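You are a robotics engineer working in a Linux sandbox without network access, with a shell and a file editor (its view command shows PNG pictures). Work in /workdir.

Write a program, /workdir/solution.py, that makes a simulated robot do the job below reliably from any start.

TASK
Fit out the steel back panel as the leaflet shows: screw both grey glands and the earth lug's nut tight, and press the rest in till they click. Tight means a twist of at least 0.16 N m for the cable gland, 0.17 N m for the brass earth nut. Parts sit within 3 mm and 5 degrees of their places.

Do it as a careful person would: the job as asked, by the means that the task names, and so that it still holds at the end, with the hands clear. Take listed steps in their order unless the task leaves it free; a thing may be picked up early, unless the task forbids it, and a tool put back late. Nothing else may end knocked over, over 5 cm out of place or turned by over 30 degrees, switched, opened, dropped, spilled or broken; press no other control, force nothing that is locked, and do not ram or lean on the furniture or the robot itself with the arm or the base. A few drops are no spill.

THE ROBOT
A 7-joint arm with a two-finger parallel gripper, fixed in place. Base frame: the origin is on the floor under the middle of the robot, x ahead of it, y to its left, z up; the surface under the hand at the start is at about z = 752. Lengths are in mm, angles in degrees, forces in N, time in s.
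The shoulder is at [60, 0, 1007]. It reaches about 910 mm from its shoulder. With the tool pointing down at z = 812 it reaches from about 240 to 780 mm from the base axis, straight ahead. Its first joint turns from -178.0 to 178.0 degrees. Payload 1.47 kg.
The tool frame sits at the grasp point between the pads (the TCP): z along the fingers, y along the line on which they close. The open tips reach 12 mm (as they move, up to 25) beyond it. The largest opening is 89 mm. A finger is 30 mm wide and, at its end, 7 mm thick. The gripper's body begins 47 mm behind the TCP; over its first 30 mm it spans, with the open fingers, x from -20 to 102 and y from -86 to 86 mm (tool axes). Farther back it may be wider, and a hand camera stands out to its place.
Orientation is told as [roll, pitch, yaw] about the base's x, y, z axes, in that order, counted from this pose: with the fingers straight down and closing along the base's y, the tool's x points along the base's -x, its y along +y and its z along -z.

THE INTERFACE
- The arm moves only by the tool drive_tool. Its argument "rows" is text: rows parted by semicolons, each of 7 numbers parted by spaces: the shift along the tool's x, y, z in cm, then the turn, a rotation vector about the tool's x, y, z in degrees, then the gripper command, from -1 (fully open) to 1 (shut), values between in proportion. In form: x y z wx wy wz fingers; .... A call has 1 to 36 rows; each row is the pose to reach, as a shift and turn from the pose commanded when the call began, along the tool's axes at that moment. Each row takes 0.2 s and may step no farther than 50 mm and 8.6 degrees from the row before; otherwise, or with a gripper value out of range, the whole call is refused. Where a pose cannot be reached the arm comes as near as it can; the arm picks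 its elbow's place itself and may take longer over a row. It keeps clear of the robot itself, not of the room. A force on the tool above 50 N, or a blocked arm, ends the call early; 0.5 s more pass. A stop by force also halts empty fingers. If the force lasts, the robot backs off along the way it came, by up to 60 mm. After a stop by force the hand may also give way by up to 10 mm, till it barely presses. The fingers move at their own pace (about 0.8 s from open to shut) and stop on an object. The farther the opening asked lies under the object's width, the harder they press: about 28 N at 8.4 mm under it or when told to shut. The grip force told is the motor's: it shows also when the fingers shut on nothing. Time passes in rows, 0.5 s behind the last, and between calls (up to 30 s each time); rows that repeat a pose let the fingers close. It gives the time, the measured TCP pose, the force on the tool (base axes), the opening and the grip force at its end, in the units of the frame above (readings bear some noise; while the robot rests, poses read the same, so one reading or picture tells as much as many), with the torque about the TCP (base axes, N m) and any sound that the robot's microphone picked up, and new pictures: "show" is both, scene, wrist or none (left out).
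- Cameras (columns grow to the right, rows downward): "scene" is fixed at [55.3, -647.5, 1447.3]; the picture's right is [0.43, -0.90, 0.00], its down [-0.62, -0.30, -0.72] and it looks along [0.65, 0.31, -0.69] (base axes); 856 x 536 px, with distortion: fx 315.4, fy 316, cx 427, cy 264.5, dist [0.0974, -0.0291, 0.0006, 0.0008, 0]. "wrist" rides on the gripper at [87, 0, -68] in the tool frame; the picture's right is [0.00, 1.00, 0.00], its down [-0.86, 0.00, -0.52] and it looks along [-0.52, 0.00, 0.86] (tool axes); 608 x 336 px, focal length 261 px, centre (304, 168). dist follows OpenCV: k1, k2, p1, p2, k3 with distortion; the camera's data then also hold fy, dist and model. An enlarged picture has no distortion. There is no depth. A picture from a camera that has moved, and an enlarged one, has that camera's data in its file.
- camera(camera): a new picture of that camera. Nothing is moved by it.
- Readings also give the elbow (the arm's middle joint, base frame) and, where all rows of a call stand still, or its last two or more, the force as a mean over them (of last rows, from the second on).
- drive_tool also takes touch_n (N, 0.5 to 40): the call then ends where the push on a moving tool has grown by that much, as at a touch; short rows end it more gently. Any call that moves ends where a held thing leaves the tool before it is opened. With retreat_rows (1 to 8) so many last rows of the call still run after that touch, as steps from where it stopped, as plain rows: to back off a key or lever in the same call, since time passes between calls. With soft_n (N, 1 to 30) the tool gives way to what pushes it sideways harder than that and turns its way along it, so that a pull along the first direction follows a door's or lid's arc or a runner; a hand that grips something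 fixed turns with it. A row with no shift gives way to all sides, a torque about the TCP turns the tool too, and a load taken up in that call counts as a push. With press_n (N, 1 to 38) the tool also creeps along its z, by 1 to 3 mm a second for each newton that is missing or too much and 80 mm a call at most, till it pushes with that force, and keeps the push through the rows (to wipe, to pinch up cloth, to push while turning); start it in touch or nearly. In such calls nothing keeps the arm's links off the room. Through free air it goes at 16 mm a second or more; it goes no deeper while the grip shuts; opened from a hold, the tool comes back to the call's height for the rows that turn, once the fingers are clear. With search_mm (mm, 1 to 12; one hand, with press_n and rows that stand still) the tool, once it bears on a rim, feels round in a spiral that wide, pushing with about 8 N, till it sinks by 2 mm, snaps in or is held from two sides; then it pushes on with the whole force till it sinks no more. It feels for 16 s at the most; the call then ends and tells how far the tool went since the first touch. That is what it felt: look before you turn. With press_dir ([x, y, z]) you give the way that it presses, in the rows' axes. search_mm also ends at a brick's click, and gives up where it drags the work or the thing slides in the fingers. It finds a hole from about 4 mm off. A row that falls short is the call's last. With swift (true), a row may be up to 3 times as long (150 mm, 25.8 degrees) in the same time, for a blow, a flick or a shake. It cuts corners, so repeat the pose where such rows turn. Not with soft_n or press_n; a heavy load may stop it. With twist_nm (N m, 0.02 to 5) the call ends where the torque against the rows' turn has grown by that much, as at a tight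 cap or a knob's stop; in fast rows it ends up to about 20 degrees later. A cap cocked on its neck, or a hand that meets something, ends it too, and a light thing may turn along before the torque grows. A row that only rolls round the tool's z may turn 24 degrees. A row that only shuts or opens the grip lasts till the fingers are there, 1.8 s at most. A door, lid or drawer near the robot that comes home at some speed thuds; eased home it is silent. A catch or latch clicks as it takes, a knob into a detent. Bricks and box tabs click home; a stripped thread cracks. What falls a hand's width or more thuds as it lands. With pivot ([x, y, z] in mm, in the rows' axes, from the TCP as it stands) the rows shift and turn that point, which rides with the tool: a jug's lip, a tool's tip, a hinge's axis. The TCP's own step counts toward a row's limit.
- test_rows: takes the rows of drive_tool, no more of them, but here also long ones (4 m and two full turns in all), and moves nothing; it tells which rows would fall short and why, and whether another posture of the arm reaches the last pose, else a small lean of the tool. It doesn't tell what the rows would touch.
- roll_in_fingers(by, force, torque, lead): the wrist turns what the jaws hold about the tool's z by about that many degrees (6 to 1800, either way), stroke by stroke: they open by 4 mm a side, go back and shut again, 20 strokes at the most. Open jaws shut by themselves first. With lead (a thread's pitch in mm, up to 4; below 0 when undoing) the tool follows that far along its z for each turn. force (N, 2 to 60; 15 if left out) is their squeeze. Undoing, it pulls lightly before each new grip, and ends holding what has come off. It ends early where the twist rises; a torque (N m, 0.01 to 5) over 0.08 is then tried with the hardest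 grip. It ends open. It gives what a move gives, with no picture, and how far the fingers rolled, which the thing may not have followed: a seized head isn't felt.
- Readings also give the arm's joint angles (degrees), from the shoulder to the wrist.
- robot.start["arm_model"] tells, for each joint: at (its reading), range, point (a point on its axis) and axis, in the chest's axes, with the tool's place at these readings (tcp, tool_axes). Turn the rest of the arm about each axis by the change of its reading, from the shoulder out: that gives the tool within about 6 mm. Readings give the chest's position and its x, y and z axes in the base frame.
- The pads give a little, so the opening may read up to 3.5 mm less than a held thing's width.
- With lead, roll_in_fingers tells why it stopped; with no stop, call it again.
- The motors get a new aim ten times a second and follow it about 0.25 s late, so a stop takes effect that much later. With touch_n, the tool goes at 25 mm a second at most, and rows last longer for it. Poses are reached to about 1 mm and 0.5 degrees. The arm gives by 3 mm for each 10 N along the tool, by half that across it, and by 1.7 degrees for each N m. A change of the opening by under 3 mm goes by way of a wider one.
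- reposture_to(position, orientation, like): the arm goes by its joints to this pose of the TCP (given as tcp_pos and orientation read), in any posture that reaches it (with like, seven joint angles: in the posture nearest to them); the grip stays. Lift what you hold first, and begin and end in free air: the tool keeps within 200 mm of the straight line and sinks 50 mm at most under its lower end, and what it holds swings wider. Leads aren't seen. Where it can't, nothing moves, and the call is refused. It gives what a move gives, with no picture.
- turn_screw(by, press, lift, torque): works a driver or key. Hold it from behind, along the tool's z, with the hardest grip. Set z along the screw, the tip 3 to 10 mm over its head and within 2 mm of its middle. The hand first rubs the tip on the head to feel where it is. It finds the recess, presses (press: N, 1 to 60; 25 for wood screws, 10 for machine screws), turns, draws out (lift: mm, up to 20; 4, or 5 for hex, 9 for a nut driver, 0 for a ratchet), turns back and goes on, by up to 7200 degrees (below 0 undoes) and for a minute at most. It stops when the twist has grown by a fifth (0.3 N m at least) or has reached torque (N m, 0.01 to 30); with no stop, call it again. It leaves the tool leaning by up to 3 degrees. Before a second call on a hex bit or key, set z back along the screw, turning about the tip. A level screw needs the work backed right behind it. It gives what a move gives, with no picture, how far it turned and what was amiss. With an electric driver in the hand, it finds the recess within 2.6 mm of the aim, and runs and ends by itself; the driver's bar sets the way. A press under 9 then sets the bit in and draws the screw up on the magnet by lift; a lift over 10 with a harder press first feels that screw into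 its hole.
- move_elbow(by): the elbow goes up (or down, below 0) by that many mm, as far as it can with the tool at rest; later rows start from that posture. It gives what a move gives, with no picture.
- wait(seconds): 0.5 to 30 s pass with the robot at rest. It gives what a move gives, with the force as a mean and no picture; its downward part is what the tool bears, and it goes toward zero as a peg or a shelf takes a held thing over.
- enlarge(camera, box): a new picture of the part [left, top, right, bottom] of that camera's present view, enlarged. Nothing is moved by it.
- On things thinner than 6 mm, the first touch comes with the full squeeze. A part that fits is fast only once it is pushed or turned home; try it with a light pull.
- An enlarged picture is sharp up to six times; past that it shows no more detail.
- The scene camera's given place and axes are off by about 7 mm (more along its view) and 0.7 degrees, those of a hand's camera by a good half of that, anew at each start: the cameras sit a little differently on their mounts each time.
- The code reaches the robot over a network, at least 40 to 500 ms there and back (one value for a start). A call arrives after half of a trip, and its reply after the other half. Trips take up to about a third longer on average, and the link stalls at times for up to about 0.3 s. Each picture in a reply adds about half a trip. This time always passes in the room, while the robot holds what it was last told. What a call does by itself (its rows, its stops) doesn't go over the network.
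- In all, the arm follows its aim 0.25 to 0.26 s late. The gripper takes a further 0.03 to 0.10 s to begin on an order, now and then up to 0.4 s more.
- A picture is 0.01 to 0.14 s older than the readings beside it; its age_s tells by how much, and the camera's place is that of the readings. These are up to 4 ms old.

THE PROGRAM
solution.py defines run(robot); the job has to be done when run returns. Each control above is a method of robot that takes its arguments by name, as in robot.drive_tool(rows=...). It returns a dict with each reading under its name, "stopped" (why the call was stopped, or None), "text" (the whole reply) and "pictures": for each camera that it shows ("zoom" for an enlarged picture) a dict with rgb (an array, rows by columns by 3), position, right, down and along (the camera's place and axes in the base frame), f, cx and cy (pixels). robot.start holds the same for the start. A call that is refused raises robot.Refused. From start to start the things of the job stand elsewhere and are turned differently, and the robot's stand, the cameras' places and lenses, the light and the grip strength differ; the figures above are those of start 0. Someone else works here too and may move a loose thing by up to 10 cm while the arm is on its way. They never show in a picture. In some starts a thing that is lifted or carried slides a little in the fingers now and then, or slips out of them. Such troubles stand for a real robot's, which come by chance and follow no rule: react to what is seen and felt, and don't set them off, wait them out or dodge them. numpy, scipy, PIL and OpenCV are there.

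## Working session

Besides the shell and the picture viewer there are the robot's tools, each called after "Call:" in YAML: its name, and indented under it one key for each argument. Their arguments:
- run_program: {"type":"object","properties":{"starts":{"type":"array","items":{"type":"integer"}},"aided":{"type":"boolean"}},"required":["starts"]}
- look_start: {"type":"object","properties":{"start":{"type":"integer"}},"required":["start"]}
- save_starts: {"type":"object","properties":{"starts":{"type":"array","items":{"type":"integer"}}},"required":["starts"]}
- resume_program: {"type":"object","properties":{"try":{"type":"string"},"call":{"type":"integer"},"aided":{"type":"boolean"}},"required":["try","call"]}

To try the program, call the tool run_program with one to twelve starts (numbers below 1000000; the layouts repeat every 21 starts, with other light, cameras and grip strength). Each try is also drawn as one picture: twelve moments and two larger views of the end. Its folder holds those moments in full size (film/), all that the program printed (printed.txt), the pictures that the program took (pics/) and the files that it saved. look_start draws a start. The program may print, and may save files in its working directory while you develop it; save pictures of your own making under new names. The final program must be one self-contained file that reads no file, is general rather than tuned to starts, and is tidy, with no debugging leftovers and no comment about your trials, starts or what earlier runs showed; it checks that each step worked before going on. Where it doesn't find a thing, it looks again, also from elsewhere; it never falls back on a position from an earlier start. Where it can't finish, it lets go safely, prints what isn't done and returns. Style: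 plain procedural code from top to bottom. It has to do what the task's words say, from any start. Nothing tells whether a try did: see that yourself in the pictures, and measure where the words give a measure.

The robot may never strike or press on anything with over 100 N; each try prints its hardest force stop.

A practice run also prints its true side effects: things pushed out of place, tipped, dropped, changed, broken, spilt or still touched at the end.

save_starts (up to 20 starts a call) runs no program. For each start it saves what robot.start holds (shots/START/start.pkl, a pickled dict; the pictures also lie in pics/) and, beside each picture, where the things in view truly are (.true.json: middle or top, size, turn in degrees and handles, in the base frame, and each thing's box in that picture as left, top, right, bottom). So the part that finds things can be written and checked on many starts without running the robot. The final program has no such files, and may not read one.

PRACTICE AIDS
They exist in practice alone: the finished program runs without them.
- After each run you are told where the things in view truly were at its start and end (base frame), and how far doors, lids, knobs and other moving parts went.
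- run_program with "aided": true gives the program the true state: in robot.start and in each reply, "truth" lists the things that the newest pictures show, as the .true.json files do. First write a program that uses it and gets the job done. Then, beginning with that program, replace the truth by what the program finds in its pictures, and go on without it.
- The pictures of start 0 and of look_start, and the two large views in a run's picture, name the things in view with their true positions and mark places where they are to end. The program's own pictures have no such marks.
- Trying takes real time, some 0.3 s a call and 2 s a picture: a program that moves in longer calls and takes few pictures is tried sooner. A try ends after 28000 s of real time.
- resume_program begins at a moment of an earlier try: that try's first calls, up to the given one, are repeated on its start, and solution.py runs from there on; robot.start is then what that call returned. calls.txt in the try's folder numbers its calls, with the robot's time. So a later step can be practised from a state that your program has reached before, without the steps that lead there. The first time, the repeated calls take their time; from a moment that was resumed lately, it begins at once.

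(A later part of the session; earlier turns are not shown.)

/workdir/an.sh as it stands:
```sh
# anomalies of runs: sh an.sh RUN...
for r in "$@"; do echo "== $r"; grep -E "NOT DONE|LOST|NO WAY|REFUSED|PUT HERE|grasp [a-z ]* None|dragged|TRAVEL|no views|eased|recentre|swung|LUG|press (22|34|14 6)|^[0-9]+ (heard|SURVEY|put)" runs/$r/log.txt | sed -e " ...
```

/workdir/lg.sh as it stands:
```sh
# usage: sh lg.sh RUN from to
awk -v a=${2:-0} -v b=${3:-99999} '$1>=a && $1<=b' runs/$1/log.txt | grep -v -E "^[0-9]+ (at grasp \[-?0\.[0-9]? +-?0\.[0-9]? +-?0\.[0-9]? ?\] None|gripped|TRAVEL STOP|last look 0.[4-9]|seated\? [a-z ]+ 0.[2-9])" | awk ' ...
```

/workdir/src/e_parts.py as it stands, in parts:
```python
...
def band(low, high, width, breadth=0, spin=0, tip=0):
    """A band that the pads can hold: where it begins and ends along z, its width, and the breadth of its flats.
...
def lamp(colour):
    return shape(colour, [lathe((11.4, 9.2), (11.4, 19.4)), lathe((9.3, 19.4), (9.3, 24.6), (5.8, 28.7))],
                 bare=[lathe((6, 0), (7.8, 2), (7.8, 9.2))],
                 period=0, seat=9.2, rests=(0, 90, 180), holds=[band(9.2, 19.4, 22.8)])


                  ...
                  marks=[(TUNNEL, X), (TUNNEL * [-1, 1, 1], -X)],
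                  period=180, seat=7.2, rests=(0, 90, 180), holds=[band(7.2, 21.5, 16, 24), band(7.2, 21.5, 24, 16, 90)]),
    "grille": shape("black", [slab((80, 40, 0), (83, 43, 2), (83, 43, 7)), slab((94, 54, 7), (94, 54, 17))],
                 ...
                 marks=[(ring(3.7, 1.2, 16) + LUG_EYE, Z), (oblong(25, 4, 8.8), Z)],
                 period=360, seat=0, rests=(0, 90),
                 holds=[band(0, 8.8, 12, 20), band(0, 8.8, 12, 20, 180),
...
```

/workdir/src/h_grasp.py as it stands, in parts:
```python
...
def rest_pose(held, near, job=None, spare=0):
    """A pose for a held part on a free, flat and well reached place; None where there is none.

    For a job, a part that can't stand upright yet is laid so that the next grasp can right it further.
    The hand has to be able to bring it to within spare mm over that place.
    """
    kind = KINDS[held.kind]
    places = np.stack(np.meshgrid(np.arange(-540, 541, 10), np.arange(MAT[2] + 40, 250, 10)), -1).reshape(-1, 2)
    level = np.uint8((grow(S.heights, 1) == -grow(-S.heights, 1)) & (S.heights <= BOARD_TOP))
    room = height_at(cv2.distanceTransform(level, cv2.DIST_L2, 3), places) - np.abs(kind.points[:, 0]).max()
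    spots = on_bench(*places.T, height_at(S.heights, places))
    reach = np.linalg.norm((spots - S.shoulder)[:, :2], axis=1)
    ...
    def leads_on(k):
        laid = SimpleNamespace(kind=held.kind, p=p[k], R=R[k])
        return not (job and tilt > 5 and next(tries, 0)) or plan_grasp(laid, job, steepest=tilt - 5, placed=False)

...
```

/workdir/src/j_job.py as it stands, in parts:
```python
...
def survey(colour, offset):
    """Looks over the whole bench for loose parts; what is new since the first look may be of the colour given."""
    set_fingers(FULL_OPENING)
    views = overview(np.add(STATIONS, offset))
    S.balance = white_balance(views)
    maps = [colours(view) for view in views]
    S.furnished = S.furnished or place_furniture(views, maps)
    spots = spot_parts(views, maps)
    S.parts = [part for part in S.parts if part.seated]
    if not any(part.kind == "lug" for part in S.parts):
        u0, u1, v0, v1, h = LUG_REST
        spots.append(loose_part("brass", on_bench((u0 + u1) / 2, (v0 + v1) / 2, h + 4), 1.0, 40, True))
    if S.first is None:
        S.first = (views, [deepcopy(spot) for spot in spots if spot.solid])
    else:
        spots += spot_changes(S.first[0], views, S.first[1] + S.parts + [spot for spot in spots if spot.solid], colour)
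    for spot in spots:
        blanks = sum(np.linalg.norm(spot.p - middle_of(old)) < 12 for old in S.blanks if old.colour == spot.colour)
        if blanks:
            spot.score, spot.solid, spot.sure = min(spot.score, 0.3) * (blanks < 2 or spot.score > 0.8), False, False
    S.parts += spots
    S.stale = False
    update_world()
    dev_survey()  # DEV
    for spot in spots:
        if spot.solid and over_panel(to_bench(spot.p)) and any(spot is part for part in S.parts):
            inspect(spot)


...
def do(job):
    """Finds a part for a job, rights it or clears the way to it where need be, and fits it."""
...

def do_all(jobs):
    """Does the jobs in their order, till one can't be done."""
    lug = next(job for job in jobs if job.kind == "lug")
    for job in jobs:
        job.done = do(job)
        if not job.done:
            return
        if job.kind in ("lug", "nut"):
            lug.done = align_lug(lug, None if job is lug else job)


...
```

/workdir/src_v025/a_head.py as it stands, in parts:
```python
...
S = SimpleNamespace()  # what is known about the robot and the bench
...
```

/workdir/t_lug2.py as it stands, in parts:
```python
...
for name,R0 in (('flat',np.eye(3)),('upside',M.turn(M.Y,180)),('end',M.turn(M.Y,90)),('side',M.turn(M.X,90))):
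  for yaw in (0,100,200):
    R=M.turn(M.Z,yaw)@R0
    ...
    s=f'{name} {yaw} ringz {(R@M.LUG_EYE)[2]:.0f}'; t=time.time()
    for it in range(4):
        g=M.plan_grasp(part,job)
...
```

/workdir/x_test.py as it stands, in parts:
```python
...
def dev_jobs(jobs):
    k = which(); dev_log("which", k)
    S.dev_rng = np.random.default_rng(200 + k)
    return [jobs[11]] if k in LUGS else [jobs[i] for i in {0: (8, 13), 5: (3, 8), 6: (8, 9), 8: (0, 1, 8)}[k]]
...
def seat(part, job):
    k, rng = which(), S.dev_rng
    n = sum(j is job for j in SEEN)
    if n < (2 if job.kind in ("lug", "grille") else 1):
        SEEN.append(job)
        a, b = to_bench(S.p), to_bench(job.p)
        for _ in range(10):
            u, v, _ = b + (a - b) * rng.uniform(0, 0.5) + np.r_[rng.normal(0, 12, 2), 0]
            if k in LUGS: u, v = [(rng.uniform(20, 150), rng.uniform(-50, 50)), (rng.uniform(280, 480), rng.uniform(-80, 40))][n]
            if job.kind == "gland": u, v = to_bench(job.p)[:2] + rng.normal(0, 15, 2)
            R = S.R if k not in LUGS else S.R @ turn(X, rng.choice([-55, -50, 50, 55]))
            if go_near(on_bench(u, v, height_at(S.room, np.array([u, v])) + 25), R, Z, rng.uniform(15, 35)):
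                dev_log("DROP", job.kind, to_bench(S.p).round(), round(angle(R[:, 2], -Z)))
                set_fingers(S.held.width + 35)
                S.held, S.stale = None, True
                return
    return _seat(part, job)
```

Call:
run_program:
  starts: [1,9,7,2,0,5,6,8]
  aided: true

```text
start 1: the program ran to its end; ended at 776 s after 417 calls; force stops 0; side effects: none; picture: runs/026_start1/film.png
truly, at the start (base frame, mm): earth lug middle [709.0, 168.0, 767.0], turned -45.0 degrees; rubber buffer middle [157.0, 329.0, 750.0], turned 75.0 degrees; rubber buffer middle [136.0, 594.0, 750.0], turned 133.0 degrees; rubber buffer middle [377.0, 686.0, 750.0], turned -172.0 degrees; rubber buffer middle [190.0, 425.0, 758.0], turned 16.0 degrees; stepped grommet middle [494.0, 479.0, 752.0], turned 108.0 degrees; stepped grommet middle [431.0, 528.0, 752.0], turned 25.0 degrees; stepped grommet middle [225.0, 322.0, 752.0], turned 71.0 degrees; cable clip middle [818.0, 35.0, 751.0], turned 169.0 degrees; cable clip middle [782.0, 229.0, 751.0], turned 120.0 degrees; cable clip middle [605.0, -84.0, 751.0], turned 173.0 degrees; vent grille middle [265.0, 598.0, 757.0], turned -45.0 degrees; green signal lamp middle [545.0, -42.0, 754.0], turned -144.0 degrees; red signal lamp middle [677.0, -120.0, 754.0], turned -177.0 degrees; cable gland middle [481.0, 23.0, 758.0], turned 21.0 degrees; cable gland middle [354.0, 141.0, 758.0], turned -135.0 degrees
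truly, at the end (base frame, mm): earth lug middle [714.0, 320.0, 744.0], turned -177.0 degrees; rubber buffer middle [157.0, 329.0, 750.0], turned 75.0 degrees; rubber buffer middle [136.0, 594.0, 750.0], turned 133.0 degrees; rubber buffer middle [377.0, 686.0, 750.0], turned -172.0 degrees; rubber buffer middle [190.0, 425.0, 758.0], turned 16.0 degrees; stepped grommet middle [494.0, 479.0, 752.0], turned 108.0 degrees; stepped grommet middle [431.0, 528.0, 752.0], turned 25.0 degrees; stepped grommet middle [225.0, 322.0, 752.0], turned 71.0 degrees; cable clip middle [818.0, 35.0, 751.0], turned 169.0 degrees; cable clip middle [782.0, 229.0, 751.0], turned 120.0 degrees; cable clip middle [605.0, -84.0, 751.0], turned 173.0 degrees; vent grille middle [265.0, 598.0, 757.0], turned -45.0 degrees; green signal lamp middle [545.0, -42.0, 754.0], turned -144.0 degrees; red signal lamp middle [677.0, -120.0, 754.0], turned -177.0 degrees; cable gland middle [481.0, 23.0, 758.0], turned 21.0 degrees; cable gland middle [354.0, 141.0, 758.0], turned -135.0 degrees
Not done: lug

start 9: the program ran to its end; ended at 1223 s after 844 calls; force stops 0; side effects: none; picture: runs/026_start9/film.png
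truly, at the start (base frame, mm): earth lug middle [670.0, -83.0, 767.0], turned -90.0 degrees; rubber buffer middle [709.0, 427.0, 751.0], turned 17.0 degrees; rubber buffer middle [659.0, 526.0, 753.0], turned 139.0 degrees; rubber buffer middle [735.0, 264.0, 751.0], turned -59.0 degrees; rubber buffer middle [435.0, 350.0, 750.0], turned -74.0 degrees; stepped grommet middle [424.0, 570.0, 752.0], turned 9.0 degrees; stepped grommet middle [449.0, 642.0, 752.0], turned -171.0 degrees; stepped grommet middle [436.0, 248.0, 752.0], turned -94.0 degrees; cable clip middle [720.0, -32.0, 751.0], turned -175.0 degrees; cable clip middle [484.0, -21.0, 751.0], turned 0.0 degrees; cable clip middle [439.0, -53.0, 752.0], turned 130.0 degrees; vent grille middle [798.0, 445.0, 748.0], turned -133.0 degrees; green signal lamp middle [382.0, -124.0, 754.0], turned -72.0 degrees; red signal lamp middle [395.0, -189.0, 754.0], turned 26.0 degrees; cable gland middle [407.0, 142.0, 758.0], turned 23.0 degrees; cable gland middle [401.0, 75.0, 758.0], turned 142.0 degrees
truly, at the end (base frame, mm): earth lug middle [513.0, -291.0, 744.0], turned -30.0 degrees; rubber buffer middle [659.0, 526.0, 753.0], turned 139.0 degrees; rubber buffer middle [435.0, 350.0, 750.0], turned -74.0 degrees; stepped grommet middle [424.0, 570.0, 752.0], turned 9.0 degrees; stepped grommet middle [449.0, 642.0, 752.0], turned -171.0 degrees; stepped grommet middle [436.0, 248.0, 752.0], turned -94.0 degrees; cable clip middle [720.0, -32.0, 751.0], turned -175.0 degrees; cable clip middle [484.0, -21.0, 751.0], turned 0.0 degrees; cable clip middle [439.0, -53.0, 752.0], turned 130.0 degrees; green signal lamp middle [382.0, -124.0, 754.0], turned -72.0 degrees; red signal lamp middle [395.0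, -189.0, 754.0], turned 26.0 degrees; cable gland middle [407.0, 142.0, 758.0], turned 23.0 degrees; cable gland middle [401.0, 75.0, 758.0], turned 142.0 degrees; brass earth nut middle [709.0, 2.0, 750.0], turned -97.0 degrees; grommet bin middle [910.0, -260.0, 802.0], turned -88.0 degrees
Not done: lug

start 7: the program ran to its end; ended at 908 s after 507 calls; force stops 0; side effects: none; picture: runs/026_start7/film.png
truly, at the start (base frame, mm): earth lug middle [571.0, -136.0, 767.0], turned -98.0 degrees; rubber buffer middle [296.0, 562.0, 750.0], turned -169.0 degrees; rubber buffer middle [661.0, 416.0, 750.0], turned 94.0 degrees; rubber buffer middle [383.0, 407.0, 758.0], turned 52.0 degrees; rubber buffer middle [379.0, 599.0, 750.0], turned -49.0 degrees; stepped grommet middle [298.0, 199.0, 752.0], turned -72.0 degrees; stepped grommet middle [309.0, 261.0, 752.0], turned 70.0 degrees; stepped grommet middle [574.0, 615.0, 752.0], turned -29.0 degrees; cable clip middle [626.0, 131.0, 751.0], turned 76.0 degrees; cable clip middle [444.0, -164.0, 760.0], turned 1.0 degrees; cable clip middle [297.0, -44.0, 751.0], turned 15.0 degrees; vent grille middle [301.0, 481.0, 748.0], turned -3.0 degrees; green signal lamp middle [521.0, -335.0, 754.0], turned 134.0 degrees; red signal lamp middle [332.0, 151.0, 754.0], turned 91.0 degrees; cable gland middle [310.0, -92.0, 758.0], turned 20.0 degrees; cable gland middle [327.0, 40.0, 758.0], turned -123.0 degrees
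truly, at the end (base frame, mm): earth lug middle [525.0, -73.0, 747.0], turned 179.0 degrees; rubber buffer middle [296.0, 562.0, 750.0], turned -169.0 degrees; rubber buffer middle [661.0, 416.0, 750.0], turned 94.0 degrees; rubber buffer middle [383.0, 407.0, 758.0], turned 52.0 degrees; rubber buffer middle [379.0, 599.0, 750.0], turned -49.0 degrees; stepped grommet middle [413.0, -321.0, 752.0], turned -177.0 degrees; stepped grommet middle [332.0, -312.0, 752.0], turned -56.0 degrees; stepped grommet middle [574.0, 615.0, 752.0], turned -29.0 degrees; cable clip middle [626.0, 131.0, 751.0], turned 76.0 degrees; cable clip middle [444.0, -164.0, 760.0], turned 1.0 degrees; cable clip middle [297.0, -44.0, 751.0], turned 15.0 degrees; vent grille middle [301.0, 481.0, 748.0], turned -3.0 degrees; green signal lamp middle [521.0, -335.0, 754.0], turned 134.0 degrees; red signal lamp middle [332.0, 151.0, 754.0], turned 91.0 degrees; cable gland middle [310.0, -92.0, 758.0], turned 20.0 degrees; cable gland middle [327.0, 40.0, 758.0], turned -123.0 degrees
Not done: lug

start 2: the program ran to its end; ended at 833 s after 554 calls; force stops 0; side effects: none; picture: runs/026_start2/film.png
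truly, at the start (base frame, mm): earth lug middle [620.0, -283.0, 767.0], turned -90.0 degrees; rubber buffer middle [334.0, 244.0, 750.0], turned 73.0 degrees; rubber buffer middle [413.0, 223.0, 757.0], turned 124.0 degrees; rubber buffer middle [704.0, 246.0, 750.0], turned 80.0 degrees; rubber buffer middle [600.0, 458.0, 750.0], turned 37.0 degrees; stepped grommet middle [352.0, 172.0, 752.0], turned 97.0 degrees; stepped grommet middle [696.0, 16.0, 752.0], turned -110.0 degrees; stepped grommet middle [370.0, 305.0, 752.0], turned 141.0 degrees; cable clip middle [379.0, -450.0, 751.0], turned 96.0 degrees; cable clip middle [360.0, -356.0, 751.0], turned 127.0 degrees; cable clip middle [367.0, -66.0, 751.0], turned 157.0 degrees; vent grille middle [610.0, 335.0, 757.0], turned -90.0 degrees; green signal lamp middle [656.0, -170.0, 754.0], turned -42.0 degrees; red signal lamp middle [703.0, -408.0, 754.0], turned -126.0 degrees; cable gland middle [717.0, -345.0, 758.0], turned 119.0 degrees; cable gland middle [347.0, -193.0, 758.0], turned 65.0 degrees
truly, at the end (base frame, mm): earth lug middle [442.0, -464.0, 744.0], turned 133.0 degrees; rubber buffer middle [334.0, 244.0, 750.0], turned 73.0 degrees; rubber buffer middle [413.0, 223.0, 757.0], turned 124.0 degrees; rubber buffer middle [704.0, 246.0, 750.0], turned 80.0 degrees; rubber buffer middle [600.0, 458.0, 750.0], turned 37.0 degrees; stepped grommet middle [352.0, 172.0, 752.0], turned 97.0 degrees; stepped grommet middle [696.0, 16.0, 752.0], turned -110.0 degrees; stepped grommet middle [370.0, 305.0, 752.0], turned 141.0 degrees; cable clip middle [364.0, -450.0, 751.0], turned 120.0 degrees; cable clip middle [360.0, -356.0, 751.0], turned 127.0 degrees; cable clip middle [367.0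, -66.0, 751.0], turned 157.0 degrees; vent grille middle [610.0, 335.0, 757.0], turned -90.0 degrees; green signal lamp middle [656.0, -170.0, 754.0], turned -42.0 degrees; red signal lamp middle [703.0, -408.0, 754.0], turned -126.0 degrees; cable gland middle [717.0, -345.0, 758.0], turned 119.0 degrees; cable gland middle [347.0, -193.0, 758.0], turned 65.0 degrees
Not done: lug

start 0: the program crashed; ended at 54 s after 32 calls; force stops 0; side effects: none; picture: runs/026_start0/film.png
truly, at the start (base frame, mm): earth lug middle [570.0, -83.0, 767.0], turned -90.0 degrees; rubber buffer middle [574.0, 610.0, 750.0], turned -172.0 degrees; rubber buffer middle [295.0, 516.0, 750.0], turned -77.0 degrees; rubber buffer middle [656.0, 485.0, 750.0], turned 167.0 degrees; rubber buffer middle [298.0, 567.0, 750.0], turned 2.0 degrees; stepped grommet middle [614.0, 308.0, 755.0], turned -106.0 degrees; stepped grommet middle [456.0, 647.0, 752.0], turned 127.0 degrees; stepped grommet middle [472.0, 421.0, 764.0], turned -169.0 degrees; cable clip middle [315.0, 159.0, 751.0], turned 51.0 degrees; cable clip middle [316.0, -185.0, 751.0], turned 45.0 degrees; cable clip middle [613.0, -109.0, 751.0], turned -1.0 degrees; vent grille middle [298.0, 337.0, 748.0], turned -64.0 degrees; green signal lamp middle [301.0, -16.0, 754.0], turned -25.0 degrees; red signal lamp middle [611.0, 97.0, 754.0], turned -141.0 degrees; cable gland middle [617.0, -156.0, 758.0], turned -99.0 degrees; cable gland middle [769.0, -112.0, 758.0], turned -24.0 degrees
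truly, at the end (base frame, mm): earth lug middle [570.0, -83.0, 767.0], turned -90.0 degrees; rubber buffer middle [574.0, 610.0, 750.0], turned -172.0 degrees; rubber buffer middle [295.0, 516.0, 750.0], turned -77.0 degrees; rubber buffer middle [656.0, 485.0, 750.0], turned 167.0 degrees; rubber buffer middle [298.0, 567.0, 750.0], turned 2.0 degrees; stepped grommet middle [614.0, 308.0, 755.0], turned -106.0 degrees; stepped grommet middle [472.0, 421.0, 764.0], turned -169.0 degrees; cable clip middle [315.0, 159.0, 751.0], turned 51.0 degrees; cable clip middle [316.0, -185.0, 751.0], turned 45.0 degrees; cable clip middle [613.0, -109.0, 751.0], turned -1.0 degrees; vent grille middle [298.0, 337.0, 748.0], turned -64.0 degrees; green signal lamp middle [301.0, -16.0, 754.0], turned -25.0 degrees; red signal lamp middle [611.0, 97.0, 754.0], turned -141.0 degrees; cable gland middle [617.0, -156.0, 758.0], turned -99.0 degrees; cable gland middle [769.0, -112.0, 758.0], turned -24.0 degrees; brass earth nut middle [452.0, -138.0, 765.0], turned 58.0 degrees
Traceback (most recent call last):
  File "solution.py", line 1743, in run
    do_all(jobs)
    ~~~~~~^^^^^^
  File "solution.py", line 1716, in do_all
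    lug = next(job for job in jobs if job.kind == "lug")
StopIteration

start 5: the program crashed; ended at 50 s after 33 calls; force stops 0; side effects: none; picture: runs/026_start5/film.png
truly, at the start (base frame, mm): earth lug middle [344.0, -462.0, 767.0], turned -135.0 degrees; rubber buffer middle [518.0, 27.0, 750.0], turned 136.0 degrees; rubber buffer middle [748.0, 218.0, 750.0], turned -63.0 degrees; rubber buffer middle [388.0, -59.0, 750.0], turned 26.0 degrees; rubber buffer middle [804.0, 63.0, 750.0], turned 58.0 degrees; stepped grommet middle [543.0, 129.0, 752.0], turned 52.0 degrees; stepped grommet middle [597.0, 172.0, 752.0], turned -112.0 degrees; stepped grommet middle [697.0, 196.0, 752.0], turned 158.0 degrees; cable clip middle [205.0, -231.0, 751.0], turned -3.0 degrees; cable clip middle [187.0, -522.0, 751.0], turned -98.0 degrees; cable clip middle [391.0, -522.0, 751.0], turned -124.0 degrees; vent grille middle [774.0, -18.0, 757.0], turned -135.0 degrees; green signal lamp middle [209.0, -600.0, 754.0], turned 35.0 degrees; red signal lamp middle [359.0, -566.0, 754.0], turned -54.0 degrees; cable gland middle [576.0, -316.0, 758.0], turned -134.0 degrees; cable gland middle [33.0, -389.0, 758.0], turned 26.0 degrees
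truly, at the end (base frame, mm): earth lug middle [344.0, -462.0, 767.0], turned -135.0 degrees; rubber buffer middle [748.0, 218.0, 750.0], turned -63.0 degrees; rubber buffer middle [388.0, -59.0, 750.0], turned 26.0 degrees; rubber buffer middle [804.0, 63.0, 750.0], turned 58.0 degrees; stepped grommet middle [597.0, 172.0, 752.0], turned -112.0 degrees; stepped grommet middle [697.0, 196.0, 752.0], turned 158.0 degrees; cable clip middle [205.0, -231.0, 751.0], turned -3.0 degrees; cable clip middle [187.0, -522.0, 751.0], turned -98.0 degrees; cable clip middle [391.0, -522.0, 751.0], turned -124.0 degrees; vent grille middle [774.0, -18.0, 757.0], turned -135.0 degrees; green signal lamp middle [209.0, -600.0, 754.0], turned 35.0 degrees; red signal lamp middle [359.0, -566.0, 754.0], turned -54.0 degrees; cable gland middle [576.0, -316.0, 758.0], turned -134.0 degrees; cable gland middle [33.0, -389.0, 758.0], turned 26.0 degrees; brass earth nut middle [112.0, -481.0, 749.0], turned 169.0 degrees; panel leaflet middle [677.0, -433.0, 873.0], turned -140.0 degrees
Traceback (most recent call last):
  File "solution.py", line 1743, in run
    do_all(jobs)
    ~~~~~~^^^^^^
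  File "solution.py", line 1716, in do_all
    lug = next(job for job in jobs if job.kind == "lug")
StopIteration

start 6: the program crashed; ended at 42 s after 32 calls; force stops 0; side effects: none; picture: runs/026_start6/film.png
truly, at the start (base frame, mm): earth lug middle [570.0, -133.0, 767.0], turned -90.0 degrees; rubber buffer middle [503.0, 560.0, 751.0], turned 166.0 degrees; rubber buffer middle [385.0, 567.0, 750.0], turned 70.0 degrees; rubber buffer middle [297.0, 377.0, 750.0], turned 63.0 degrees; rubber buffer middle [610.0, 404.0, 751.0], turned 98.0 degrees; stepped grommet middle [287.0, 172.0, 752.0], turned -157.0 degrees; stepped grommet middle [329.0, 102.0, 752.0], turned 29.0 degrees; stepped grommet middle [617.0, 250.0, 752.0], turned -93.0 degrees; cable clip middle [297.0, -249.0, 751.0], turned 157.0 degrees; cable clip middle [639.0, -90.0, 751.0], turned -37.0 degrees; cable clip middle [680.0, -199.0, 751.0], turned -14.0 degrees; vent grille middle [738.0, 523.0, 748.0], turned 173.0 degrees; green signal lamp middle [554.0, -264.0, 754.0], turned 52.0 degrees; red signal lamp middle [629.0, 107.0, 754.0], turned 160.0 degrees; cable gland middle [733.0, -133.0, 758.0], turned 0.0 degrees; cable gland middle [330.0, -18.0, 758.0], turned -73.0 degrees
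truly, at the end (base frame, mm): earth lug middle [570.0, -133.0, 767.0], turned -90.0 degrees; rubber buffer middle [297.0, 377.0, 750.0], turned 63.0 degrees; rubber buffer middle [610.0, 404.0, 751.0], turned 98.0 degrees; stepped grommet middle [287.0, 172.0, 752.0], turned -157.0 degrees; stepped grommet middle [329.0, 102.0, 752.0], turned 29.0 degrees; stepped grommet middle [617.0, 250.0, 752.0], turned -93.0 degrees; cable clip middle [297.0, -249.0, 751.0], turned 157.0 degrees; cable clip middle [639.0, -90.0, 751.0], turned -37.0 degrees; cable clip middle [680.0, -199.0, 751.0], turned -14.0 degrees; vent grille middle [738.0, 523.0, 748.0], turned 173.0 degrees; green signal lamp middle [554.0, -264.0, 754.0], turned 52.0 degrees; red signal lamp middle [629.0, 107.0, 754.0], turned 160.0 degrees; cable gland middle [733.0, -133.0, 758.0], turned 0.0 degrees; cable gland middle [330.0, -18.0, 758.0], turned -73.0 degrees; brass earth nut middle [463.0, -143.0, 765.0], turned 105.0 degrees; panel leaflet middle [782.0, 145.0, 873.0], turned -94.0 degrees
Traceback (most recent call last):
  File "solution.py", line 1743, in run
    do_all(jobs)
    ~~~~~~^^^^^^
  File "solution.py", line 1716, in do_all
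    lug = next(job for job in jobs if job.kind == "lug")
StopIteration

start 8: the program crashed; ended at 43 s after 32 calls; force stops 0; side effects: none; picture: runs/026_start8/film.png
truly, at the start (base frame, mm): earth lug middle [344.0, -533.0, 767.0], turned -135.0 degrees; rubber buffer middle [465.0, -39.0, 750.0], turned 23.0 degrees; rubber buffer middle [626.0, 74.0, 751.0], turned -111.0 degrees; rubber buffer middle [517.0, 36.0, 750.0], turned 176.0 degrees; rubber buffer middle [725.0, 75.0, 750.0], turned -58.0 degrees; stepped grommet middle [552.0, 79.0, 752.0], turned 124.0 degrees; stepped grommet middle [875.0, 20.0, 752.0], turned -96.0 degrees; stepped grommet middle [786.0, -62.0, 757.0], turned -171.0 degrees; cable clip middle [274.0, -245.0, 751.0], turned -11.0 degrees; cable clip middle [57.0, -506.0, 751.0], turned 43.0 degrees; cable clip middle [139.0, -358.0, 751.0], turned 130.0 degrees; vent grille middle [723.0, -230.0, 751.0], turned -147.0 degrees; green signal lamp middle [294.0, -392.0, 759.0], turned -59.0 degrees; red signal lamp middle [327.0, -181.0, 754.0], turned -180.0 degrees; cable gland middle [275.0, -517.0, 766.0], turned 143.0 degrees; cable gland middle [438.0, -648.0, 758.0], turned -73.0 degrees
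truly, at the end (base frame, mm): earth lug middle [344.0, -533.0, 767.0], turned -135.0 degrees; rubber buffer middle [465.0, -39.0, 750.0], turned 23.0 degrees; rubber buffer middle [626.0, 74.0, 751.0], turned -111.0 degrees; rubber buffer middle [517.0, 36.0, 750.0], turned 176.0 degrees; rubber buffer middle [725.0, 75.0, 750.0], turned -58.0 degrees; stepped grommet middle [552.0, 79.0, 752.0], turned 124.0 degrees; stepped grommet middle [875.0, 20.0, 752.0], turned -96.0 degrees; stepped grommet middle [786.0, -62.0, 757.0], turned -171.0 degrees; cable clip middle [274.0, -245.0, 751.0], turned -11.0 degrees; cable clip middle [57.0, -506.0, 751.0], turned 43.0 degrees; cable clip middle [139.0, -358.0, 751.0], turned 130.0 degrees; vent grille middle [723.0, -230.0, 751.0], turned -147.0 degrees; green signal lamp middle [294.0, -392.0, 759.0], turned -59.0 degrees; red signal lamp middle [327.0, -181.0, 754.0], turned -180.0 degrees; cable gland middle [275.0, -517.0, 766.0], turned 143.0 degrees; cable gland middle [438.0, -648.0, 758.0], turned -73.0 degrees
Traceback (most recent call last):
  File "solution.py", line 1743, in run
    do_all(jobs)
    ~~~~~~^^^^^^
  File "solution.py", line 1716, in do_all
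    lug = next(job for job in jobs if job.kind == "lug")
StopIteration
```

```bash
cd /workdir; for k in 1 9 7 2; do echo "=== $k"; sh lg.sh 026_start$k 0 99999 120 | sed -e 's/SURVEY.*/SURVEY/' | grep -v -E "cal |origin|which|furniture|REFUSED|at grasp"; done
```

```text
=== 1
117 SURVEY
140 inspect brass 1.00 -> lug 0.63 [282.8 95.5 27.9] t0 3 e[-0.4 -1. 0.6] t0
140 --- grasp lug direct True lean 0 tool 0 x 10 open 26 rest 0
175 DROP lug [ 41. -50. 72.] 50
239 SURVEY
258 inspect brass 1.81 -> lug 0.66 [ 8.3 -71.3 34.9] t1 3 e[-0.3 -0.6 0.6] t0
258 --- grasp lug direct True lean 0 tool 0 x 10 open 26 rest 0
302 DROP lug [285. -53. 146.] 50
364 SURVEY
400 inspect brass 1.00 -> lug -0.06 [271.3 111.4 33.6] t40 5 no truth
471 SURVEY
492 inspect green 0.92 -> green lamp 0.60 [ 315.1 -169.2 15.1] t1 3 e[-0.9 -0.8 0.8] t0
512 inspect brass 0.91 -> nut 0.66 [221.2 -34.4 20.5] t53 3 no truth
539 inspect green 0.74 -> lug 0.64 [178.8 206.8 4.9] t178 3 e[-0.1 -0.8 0.5] t180
539 --- grasp lug None
574 inspect green 0.64 -> lug 0.65 [178.7 206.4 4.9] t179 3 e[-0.4 -0.9 0.6] t180
574 --- grasp lug None
602 inspect green 0.65 -> lug 0.62 [178.7 206.7 4.7] t180 3 e[-0.3 -0.7 0.4] t180
602 --- grasp lug None
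628 inspect green 0.62 -> lug 0.62 [178.7 206.5 4.8] t180 3 e[-0.4 -0.8 0.5] t180
628 --- grasp lug None
698 SURVEY
716 inspect green 0.93 -> green lamp 0.57 [ 315.1 -169.3 15.2] t0 3 e[-0.9 -0.9 0.8] t0
734 inspect brass 0.92 -> nut 0.66 [221.3 -34.3 20.6] t54 3 no truth
759 inspect green 0.72 -> lug 0.64 [178.8 206.6 4.9] t178 3 e[-0.3 -0.8 0.6] t180
759 --- grasp lug None
776 heard ['thud'] cpu 162
=== 9
86 SURVEY
103 inspect brass 1.00 -> lug 0.61 [282.6 95. 27.7] t0 3 e[-0.4 0.2 0.3] t0
103 --- grasp lug direct True lean 0 tool 0 x 10 open 26 rest 0
132 DROP lug [ 21. -36. 152.] 50
172 SURVEY
190 inspect brass 1.92 -> lug 0.62 [ 23.4 145.4 4.9] t0 3 e[0.2 0.4 0.5] t0
190 --- grasp lug direct False lean 0 tool 0 x 0 open 26 rest 0
222 hold 0.54 [-0.5 0.1 -0.4] 1.1 e[-0.3 0.4 0.2] t1
227 put [495. -54. 0.] [ 0.4 -1. 0.3] [1.0, 0.2, 1.6] False
242 inspect brass 0.62 -> lug 0.70 [490.2 -62.4 4.9] t0 3 e[-0.1 0.7 0.5] t0
242 --- grasp lug direct False lean 0 tool 0 x -10 open 26 rest 0
265 hold 0.56 [-0.4 0. 0.3] 0.1 e[-1. 0.9 -0.4] t0
271 put [495. -54. 0.] [-0.6 -0.2 0.1] [1.2, -0.4, -0.1] True
286 inspect brass 0.70 -> lug 0.69 [490.3 -62.9 4.9] t0 3 e[-0.5 0.6 0.4] t0
286 --- grasp lug direct False lean 0 tool 0 x -10 open 26 rest 0
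312 hold 0.61 [-0.6 0.2 0.2] 0.3 e[-1.4 0.4 -0.8] t0
318 put [495. -54. 0.] [ 0.5 -1.8 0. ] [0.2, -0.2, 2.3] False
333 inspect brass 0.69 -> lug 0.69 [491.7 -61.7 4.9] t0 3 e[-0.4 0.2 0.5] t0
333 --- grasp lug direct False lean 0 tool 0 x -10 open 26 rest 0
355 hold 0.61 [-0.7 0.4 -0.2] -0.1 e[-0.5 0.3 -0.8] t0
360 put [495. -54. 0.] [ 0.7 -0.2 -0.1] [0.0, 0.1, 0.8] True
376 inspect brass 0.69 -> lug 0.71 [489.9 -61.6 4.8] t1 3 e[-0.3 -0. 0.4] t0
376 --- grasp lug direct False lean 0 tool 0 x -10 open 26 rest 0
398 hold 0.56 [-0.4 -0. 0.2] 0.6 e[-1.3 0.4 -1.2] t0
403 put [495. -54. 0.] [0.6 0.6 0.1] [0.5, 0.2, 0.8] True
419 inspect brass 0.71 -> lug 0.67 [489.4 -61.1 5.2] t0 3 e[-0.8 0.6 0.7] t0
419 --- grasp lug direct False lean 0 tool 0 x -10 open 26 rest 0
440 hold 0.62 [-0.6 0.2 0.1] 0.3 e[-0.9 0.1 -0.5] t0
446 put [495. -54. 0.] [-0.2 -0.5 0.1] [-0.2, 0.9, -0.5] True
484 SURVEY
518 inspect brass 1.88 -> lug -0.01 [94.4 47.5 34.3] t3 5 no truth
558 inspect brass 1.00 -> lug -0.00 [270. 111. 31.1] t59 5 no truth
606 SURVEY
620 inspect brass 1.91 -> lug 0.69 [490.2 -62.8 4.9] t0 3 e[-0.4 0.7 0.5] t0
620 --- grasp lug direct False lean 0 tool 0 x -10 open 26 rest 0
647 hold 0.57 [-0.2 0. 0.2] 0.2 e[-0.9 0.3 -1.3] t0
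653 put [495. -54. 0.] [ 0.5 -0.9 0. ] [0.5, 0.6, 1.2] True
668 inspect brass 0.69 -> lug 0.69 [490.5 -61.4 5. ] t0 3 e[-0. 0.4 0.5] t0
668 --- grasp lug direct False lean 0 tool 0 x -10 open 26 rest 0
691 hold 0.62 [-0.7 0.2 -0.5] 0.2 e[-1.4 0.1 -0.5] t0
696 put [495. -54. 0.] [-0.4 -0.5 -0.4] [-1.1, -0.1, 0.8] True
712 inspect brass 0.69 -> lug 0.69 [490.5 -62.3 4.9] t0 3 e[-1. 0.4 0.5] t0
712 --- grasp lug direct False lean 0 tool 0 x -10 open 26 rest 0
735 hold 0.62 [-0.6 0. -0.6] -0.1 e[-1.5 0. -1.7] t1
741 put [495. -54. 0.] [-0.3 -0.6 -0.3] [-0.2, 0.1, -0.7] False
756 inspect brass 0.69 -> lug 0.69 [490.6 -62.5 5. ] t0 3 e[-1.2 0.3 0.6] t0
756 --- grasp lug direct False lean 0 tool 0 x -10 open 26 rest 0
778 hold 0.61 [-0.3 0. 0.1] 0.3 e[-0.8 0.5 -0.3] t0
783 put [495. -54. 0.] [ 0.5 -0.3 0. ] [0.5, 0.9, 1.5] False
799 inspect brass 0.69 -> lug 0.68 [490.4 -61.5 4.7] t1 3 e[-1.1 0.5 0.3] t0
799 --- grasp lug direct False lean 0 tool 0 x -10 open 26 rest 0
820 hold 0.56 [-0.2 0. 0.5] 0.3 e[-0.6 0.6 -0.4] t0
825 put [495. -54. 0.] [0.1 0.2 1. ] [-0.3, -0.3, -0.9] True
841 inspect brass 0.68 -> lug 0.69 [489.9 -61.5 4.9] t1 3 e[-0.2 -0. 0.5] t0
841 --- grasp lug direct False lean 0 tool 0 x -10 open 26 rest 0
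861 hold 0.56 [-0.3 0.2 0.4] 0.3 e[-0.7 -0.1 -0.3] t0
866 put [495. -54. 0.] [ 0.3 -1.2 0.6] [0.2, 0.9, -0.5] True
913 SURVEY
928 inspect green 0.96 -> green lamp 0.64 [ 324. -193.3 15.1] t0 3 e[-0.8 0.1 0.7] t0
948 inspect brass 0.90 -> nut 0.61 [197.9 133.9 10.4] t61 3 no truth
965 inspect brass 0.38 -> lug 0.70 [490.9 -62. 4.7] t1 3 e[-0.7 -0. 0.3] t0
965 --- grasp lug direct False lean 0 tool 0 x -10 open 26 rest 0
990 hold 0.56 [-0.5 0. 0.2] 0.0 e[-1.4 0.4 -0.3] t0
995 put [495. -54. 0.] [ 0.1 -0.2 0.1] [0.0, -0.1, 0.1] True
1010 inspect brass 0.70 -> lug 0.69 [490.2 -61.8 4.9] t1 3 e[-0.5 -0.2 0.5] t0
1010 --- grasp lug direct False lean 0 tool 0 x -10 open 26 rest 0
1036 hold 0.61 [-0.9 -0.1 -0.4] -0.4 e[-1.4 0.4 -1. ] t1
1041 put [495. -54. 0.] [ 0.4 -0.2 0.2] [0.7, 0.1, -0.3] False
1057 inspect brass 0.69 -> lug 0.66 [490.1 -61.5 5. ] t1 3 e[-0.2 0.8 0.6] t0
1057 --- grasp lug direct False lean 0 tool 0 x -10 open 26 rest 0
1081 hold 0.61 [-0.6 0.1 0.2] 0.3 e[-1.2 0.9 -0.6] t1
1086 put [495. -54. 0.] [0.4 0.6 0.2] [-1.0, 0.5, -0.6] True
1101 inspect brass 0.66 -> lug 0.69 [489.3 -61.7 4.9] t1 3 e[-0.4 0.6 0.5] t0
1101 --- grasp lug direct False lean 0 tool 0 x -10 open 26 rest 0
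1124 hold 0.62 [-0.3 -0.2 0.2] 0.7 e[-0.9 0. -0.5] t1
1129 put [495. -54. 0.] [ 0.5 -0.4 -0.1] [-0.3, -0.4, 1.3] True
1145 inspect brass 0.69 -> lug 0.70 [490.3 -61.8 4.8] t1 3 e[-0.4 0.6 0.4] t0
1145 --- grasp lug direct False lean 0 tool 0 x -10 open 26 rest 0
1169 hold 0.60 [-0.2 0.1 0.3] 0.4 e[-1. -0.1 -0.2] t0
1174 put [495. -54. 0.] [ 0.9 -0.1 0.2] [-0.9, -0.4, 1.6] True
1189 inspect brass 0.70 -> lug 0.69 [489.9 -61.1 5. ] t0 3 e[-0.7 0. 0.6] t0
1189 --- grasp lug direct False lean 0 tool 0 x -10 open 26 rest 0
1213 hold 0.60 [-0.4 0.2 0.2] 0.3 e[-1.1 0.4 -0.9] t0
1218 put [495. -54. 0.] [ 0.2 -0.6 0.3] [0.0, -0.1, 1.6] False
1222 heard [] cpu 208
=== 7
114 SURVEY
133 inspect brass 1.00 -> lug 0.63 [285.3 96.4 27.6] t0 3 e[-0.5 -0.6 0.3] t0
133 --- grasp lug direct True lean 0 tool 0 x 10 open 26 rest 0
168 DROP lug [ 63. -43. 79.] 55
226 SURVEY
262 inspect brass 1.00 -> lug -0.06 [272. 109.3 29.3] t46 5 no truth
329 SURVEY
347 inspect brass 0.90 -> nut 0.70 [374.3 21.3 25.3] t1 3 no truth
364 inspect green 0.85 -> green lamp 0.57 [484.4 47.1 14.9] t1 3 e[-0.3 -0.6 0.6] t0
388 inspect green 0.65 -> lug 0.49 [ -80.1 -161.9 7.2] t92 3 e[-0.2 -0.7 -0.2] t90
409 inspect blue 1.11 -> grommet 0.71 [-111.1 -166.8 13.3] t0 3 e[-0. -0.7 1. ] t0
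423 inspect blue 1.09 -> grommet 0.73 [ -49.3 -176.8 13.3] t0 3 e[-0.2 -0.4 1. ] t0
423 --- grasp lug None
423 --- grasp grommet direct False lean 0 tool 0 x -2 open 41 rest 0
461 hold 0.59 [-0.5 0.4 0.4] -1.7 e[-1.1 0.6 -1.4] t3
467 put [ 460. -142. 0.] [ 0.1 -0.1 -0.2] [0.2, -0.5, 0.7] True
471 --- grasp lug None
471 --- grasp grommet direct False lean 0 tool 0 x -4 open 41 rest 0
504 hold 0.59 [-0.8 0.7 0.3] -1.9 e[-1.8 0.6 -1.7] t2
511 put [470. -62. 0.] [-0.3 0.2 -0.3] [-0.7, 0.0, 0.2] True
515 --- grasp lug direct False lean 90 tool 60 x -15 open 20 rest 90
557 hold 0.54 [ 0.1 -0.2 -0.3] -0.7 e[0.1 0.3 0.4] t91
564 put [ 540. -116. 12.] [0.9 0.1 2. ] [0.2, -0.3, -0.5] True
581 inspect green 0.49 -> lug 0.57 [ 541.2 -111.1 22.2] t90 3 e[-0.5 -0.1 -0.1] t90
581 --- grasp lug direct False lean 60 tool 30 x -15 open 26 rest 0
620 hold 0.63 [ 0.7 -0.5 0.2] 2.5 e[ 0.3 -0.6 -0.3] t1
626 put [ 543. -121. 0.] [-0.3 -0.1 0.3] [0.3, 0.5, 0.4] True
650 inspect green 0.57 -> lug 0.65 [ 540.9 -112.8 4.9] t0 3 e[-0.2 -0.8 0.6] t0
650 --- grasp lug direct True lean 0 tool 0 x 10 open 26 rest 0
675 DROP lug [306. 17. 69.] 50
731 SURVEY
748 inspect green 0.88 -> green lamp 0.64 [484.6 47.1 15.1] t1 3 e[-0.3 -0.8 0.8] t0
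766 inspect brass 0.69 -> nut 0.67 [374.5 21.2 25.5] t1 3 no truth
787 inspect green 0.45 -> lug 0.47 [222.9 50.5 7.4] t90 3 e[-0.3 -1.1 0.1] t90
787 --- grasp lug None
818 inspect green 0.47 -> lug 0.40 [223. 50.8 7.1] t87 3 e[-0.1 -1.2 -0.2] t90
818 --- grasp lug None
842 inspect green 0.40 -> lug 0.35 [222.9 50.7 7.2] t88 3 e[-0.2 -1.1 -0.1] t90
842 --- grasp lug None
870 inspect green 0.35 -> lug 0.47 [222.5 50.1 8.6] t74 3 e[-0.7 -0.7 1.3] t90
870 --- grasp lug None
896 inspect green 0.47 -> lug 0.35 [222.9 50.6 7.3] t90 3 e[-0.2 -1.1 0. ] t90
896 --- grasp lug None
908 heard [] cpu 184
=== 2
87 SURVEY
102 inspect brass 1.00 -> lug 0.59 [282.9 94.9 27.6] t1 3 e[ 0.5 -0.8 0.4] t0
102 --- grasp lug direct True lean 0 tool 0 x 10 open 26 rest 0
131 DROP lug [ 88. -15. 73.] 55
172 SURVEY
188 inspect brass 1.86 -> lug 0.53 [ 55.2 -34.1 36.5] t90 3 e[ 0.6 -0.1 -0.6] t90
188 --- grasp lug direct False lean 90 tool 60 x -15 open 20 rest 90
224 hold 0.60 [-0.2 -0.2 -0.1] -0.2 e[ 0.1 -0.2 0.1] t91
229 put [-473. -155. 12.] [0.2 0.1 2.1] [0.6, 0.3, 1.4] True
243 inspect brass 0.53 -> lug 0.55 [-469.9 -149.7 22.3] t90 3 e[ 0.3 -0.9 0.2] t90
243 --- grasp lug direct False lean 60 tool 30 x -15 open 26 rest 0
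271 hold 0.59 [0.2 0.1 0.9] 1.6 e[ 0.9 -0.5 1.1] t0
276 put [-463. -145. 0.] [0.4 0.6 1.4] [0.5, 1.0, 1.2] True
294 inspect brass 0.55 -> lug 0.66 [-469.8 -151.2 4.6] t2 3 e[ 0.9 -1.1 0.4] t0
294 --- grasp lug direct True lean 0 tool 0 x 10 open 26 rest 0
323 DROP lug [421. -20. 61.] 50
370 SURVEY
386 inspect green 1.00 -> green lamp 0.58 [169.8 130.9 14.8] t1 3 e[ 0.5 -0.8 0.7] t0
424 inspect brass 1.00 -> lug -0.01 [290.7 108.4 30.3] t52 5 no truth
475 SURVEY
492 inspect green 0.98 -> green lamp 0.59 [169.7 130.9 14.9] t0 3 e[ 0.6 -0.7 0.8] t0
512 inspect brass 0.83 -> nut 0.66 [366.1 -22. 24.9] t1 3 no truth
528 inspect green 0.69 -> lug 0.57 [464.5 -83.1 4.5] t179 3 e[ 0.4 -1.4 0.4] t180
548 inspect white 0.86 -> clip 0.73 [ 450.6 -146.2 10.8] t1 3 e[ 0.3 -1.4 -0.4] t0
548 --- grasp lug None
548 --- grasp clip direct False lean 0 tool 0 x 0 open 27 rest 0
580 hold 0.54 [ 0.1 -0.1 -0.1] 0.4 e[ 0.8 -1.3 -0.2] t1
585 put [ 450. -162. 0.] [ 1.1 -0.6 0.3] [-0.1, 0.1, 0.6] True
588 --- grasp lug None
639 SURVEY
654 inspect green 0.96 -> green lamp 0.59 [169.6 130.9 14.9] t0 3 e[ 0.5 -0.6 0.7] t0
670 inspect brass 0.84 -> nut 0.67 [366. -22. 25.1] t1 3 no truth
685 inspect green 0.70 -> lug 0.59 [464.3 -83.1 4.6] t179 3 e[ 0.4 -1.2 0.5] t180
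720 inspect white 0.46 -> clip 0.02 [473. -69. 11.6] t3 5 e[14.5 -9.9 7.5] t180
720 --- grasp lug None
755 inspect green 0.59 -> lug 0.66 [464.3 -83.2 4.6] t180 3 e[ 0.3 -1.1 0.4] t180
755 --- grasp lug None
785 inspect green 0.66 -> lug 0.64 [464.3 -83.2 4.3] t180 3 e[ 0.3 -1.2 0.1] t180
785 --- grasp lug None
816 inspect green 0.64 -> lug 0.64 [464.4 -83.1 4.5] t179 3 e[ 0.4 -1.3 0.4] t180
816 --- grasp lug None
833 heard [] cpu 222
```

```bash
cd /workdir && python3 - <<'EOF'
def sub(f, a, b):
    s = open(f).read(); assert s.count(a) == 1, (f, a, s.count(a)); open(f, 'w').write(s.replace(a, b))
e='src/e_parts.py'
sub(e, 'period=360, seat=0, rests=(0, 90),', 'period=360, seat=0, rests=(0, 90, 180),')
sub(e, 'rests=(0, 90, 180), holds=[band(7.2, 21.5, 16, 24),', 'rests=(0, 90, 180),\n                  holds=[band(7.2, 21.5, 16, 24),')
h='src/h_grasp.py'
sub(h, 'return not (job and tilt > 5 and next(tries, 0)) or', 'return not (job and next(tries, 0)) or')
sub(h, "For a job, a part that can't stand upright yet is laid so that the next grasp can right it further.", "For a job, the part is laid so that the next grasp can seat it, or right it further.")
sub('src/j_job.py', 'h + 4), 1.0, 40, True))', 'h + 4), 1.0, 40, S.first is None))')
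s=open('x_test.py').read()
s+='''
def do_all(jobs):
    for job in jobs:
        job.done = do(job)
'''
s=s.replace("default_rng(200 + k)","default_rng(300 + k)").replace("(rng.uniform(280, 480), rng.uniform(-80, 40))","(rng.uniform(340, 480), rng.uniform(-80, 40))")
open('x_test.py','w').write(s)
s=open('t_lug2.py').read().replace("for yaw in (0,100,200)","for yaw in (0,50,100,150,200,250,300)").replace("range(4)","range(6)")
open('t_lug2.py','w').write(s)
EOF
python3 t_lug2.py | sed -e 's/ at \[[^]]*\]//g' -e 's/ringz/z/g' -e 's/lean/l/g' -e 's/tool/t/g' -e 's/ fall 0.0//g'
```

```text
[-9.65  0.    4.4 ] 156 64 58
flat 0 z 0 [l 0 t 0 x0 direct] 1
flat 50 z 0 [l 0 t 0 x0 direct] 1
flat 100 z 0 [l 0 t 0 x0 direct] 1
flat 150 z 0 [l 0 t 0 x0 direct] 1
flat 200 z 0 [l 0 t 0 x0 direct] 1
flat 250 z 0 [l 0 t 0 x0 direct] 1
flat 300 z 0 [l 0 t 0 x0 direct] 1
upside 0 z 0 [l 120 t 60 x-6 ->90 z 24] [l 60 t 30 x-14 ->0 z 0] [l 0 t 0 x0 direct] 4
upside 50 z 0 [l 120 t 60 x-6 ->90 z 24] [l 60 t 30 x-14 ->0 z 0] [l 0 t 0 x0 direct] 8
upside 100 z 0 [l 150 t 30 x4 fall 5.9 ->90 z 24] [l 60 t 30 x-14 ->0 z 0] [l 0 t 0 x0 direct] 6
upside 150 z 0 [l 120 t 60 x-6 ->90 z 24] [l 60 t 30 x-14 ->0 z 0] [l 0 t 0 x0 direct] 6
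upside 200 z 0 [l 180 t 0 x-0 ->180 z -0] [l 120 t 60 x-6 ->90 z 24] [l 60 t 30 x-14 ->0 z 0] [l 0 t 0 x0 direct] 9
upside 250 z 0 [l 180 t 0 x-0 ->180 z -0] [l 150 t 30 x4 fall 5.9 ->90 z 24] [l 60 t 30 x-14 ->0 z 0] [l 0 t 0 x0 direct] 9
upside 300 z 0 [l 180 t 0 x-0 ->180 z -0] [l 150 t 30 x4 fall 5.9 ->90 z 24] [l 60 t 30 x-14 ->0 z 0] [l 0 t 0 x0 direct] 8
end 0 z 24 [l 60 t 30 x-14 ->0 z 0] [l 0 t 0 x0 direct] 2
end 50 z 24 [l 60 t 30 x-14 ->0 z 0] [l 0 t 0 x0 direct] 3
end 100 z 24 [l 60 t 30 x-14 ->0 z 0] [l 0 t 0 x0 direct] 2
end 150 z 24 [l 60 t 30 x-14 ->0 z 0] [l 0 t 0 x0 direct] 2
end 200 z 24 [l 90 t 0 x0 ->90 z 24] [l 60 t 30 x-14 ->0 z 0] [l 0 t 0 x0 direct] 5
end 250 z 24 [l 90 t 0 x0 ->90 z 24] [l 60 t 30 x-14 ->0 z 0] [l 0 t 0 x0 direct] 7
end 300 z 24 [l 90 t 0 x0 ->90 z 24] [l 60 t 30 x-14 ->0 z 0] [l 0 t 0 x0 direct] 7
side 0 z 0 [l 90 t 30 x6 fall 7.8 ->90 z 24] [l 60 t 30 x-14 ->0 z 0] [l 0 t 0 x0 direct] 6
side 50 z 0 [l 90 t 0 x0 ->90 z 0] [l 90 t 60 x-10 fall 2.8 ->90 z 24] [l 60 t 30 x-14 ->0 z 0] [l 0 t 0 x0 direct] 18
side 100 z 0 [l 90 t 0 x0 ->90 z 0] [l 90 t 30 x6 fall 7.8 ->90 z 24] [l 60 t 30 x-14 ->0 z 0] [l 0 t 0 x0 direct] 17
side 150 z 0 [l 90 t 30 x6 fall 7.8 ->90 z 24] [l 60 t 30 x-14 ->0 z 0] [l 0 t 0 x0 direct] 6
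side 200 z 0 [l 90 t 60 x-10 fall 2.8 ->90 z 24] [l 60 t 30 x-14 ->0 z 0] [l 0 t 0 x0 direct] 7
side 250 z 0 [l 90 t 30 x6 fall 7.8 ->90 z 24] [l 60 t 30 x-14 ->0 z 0] [l 0 t 0 x0 direct] 5
side 300 z 0 [l 90 t 30 x6 fall 7.8 ->90 z 24] [l 60 t 30 x-14 ->0 z 0] [l 0 t 0 x0 direct] 5
```

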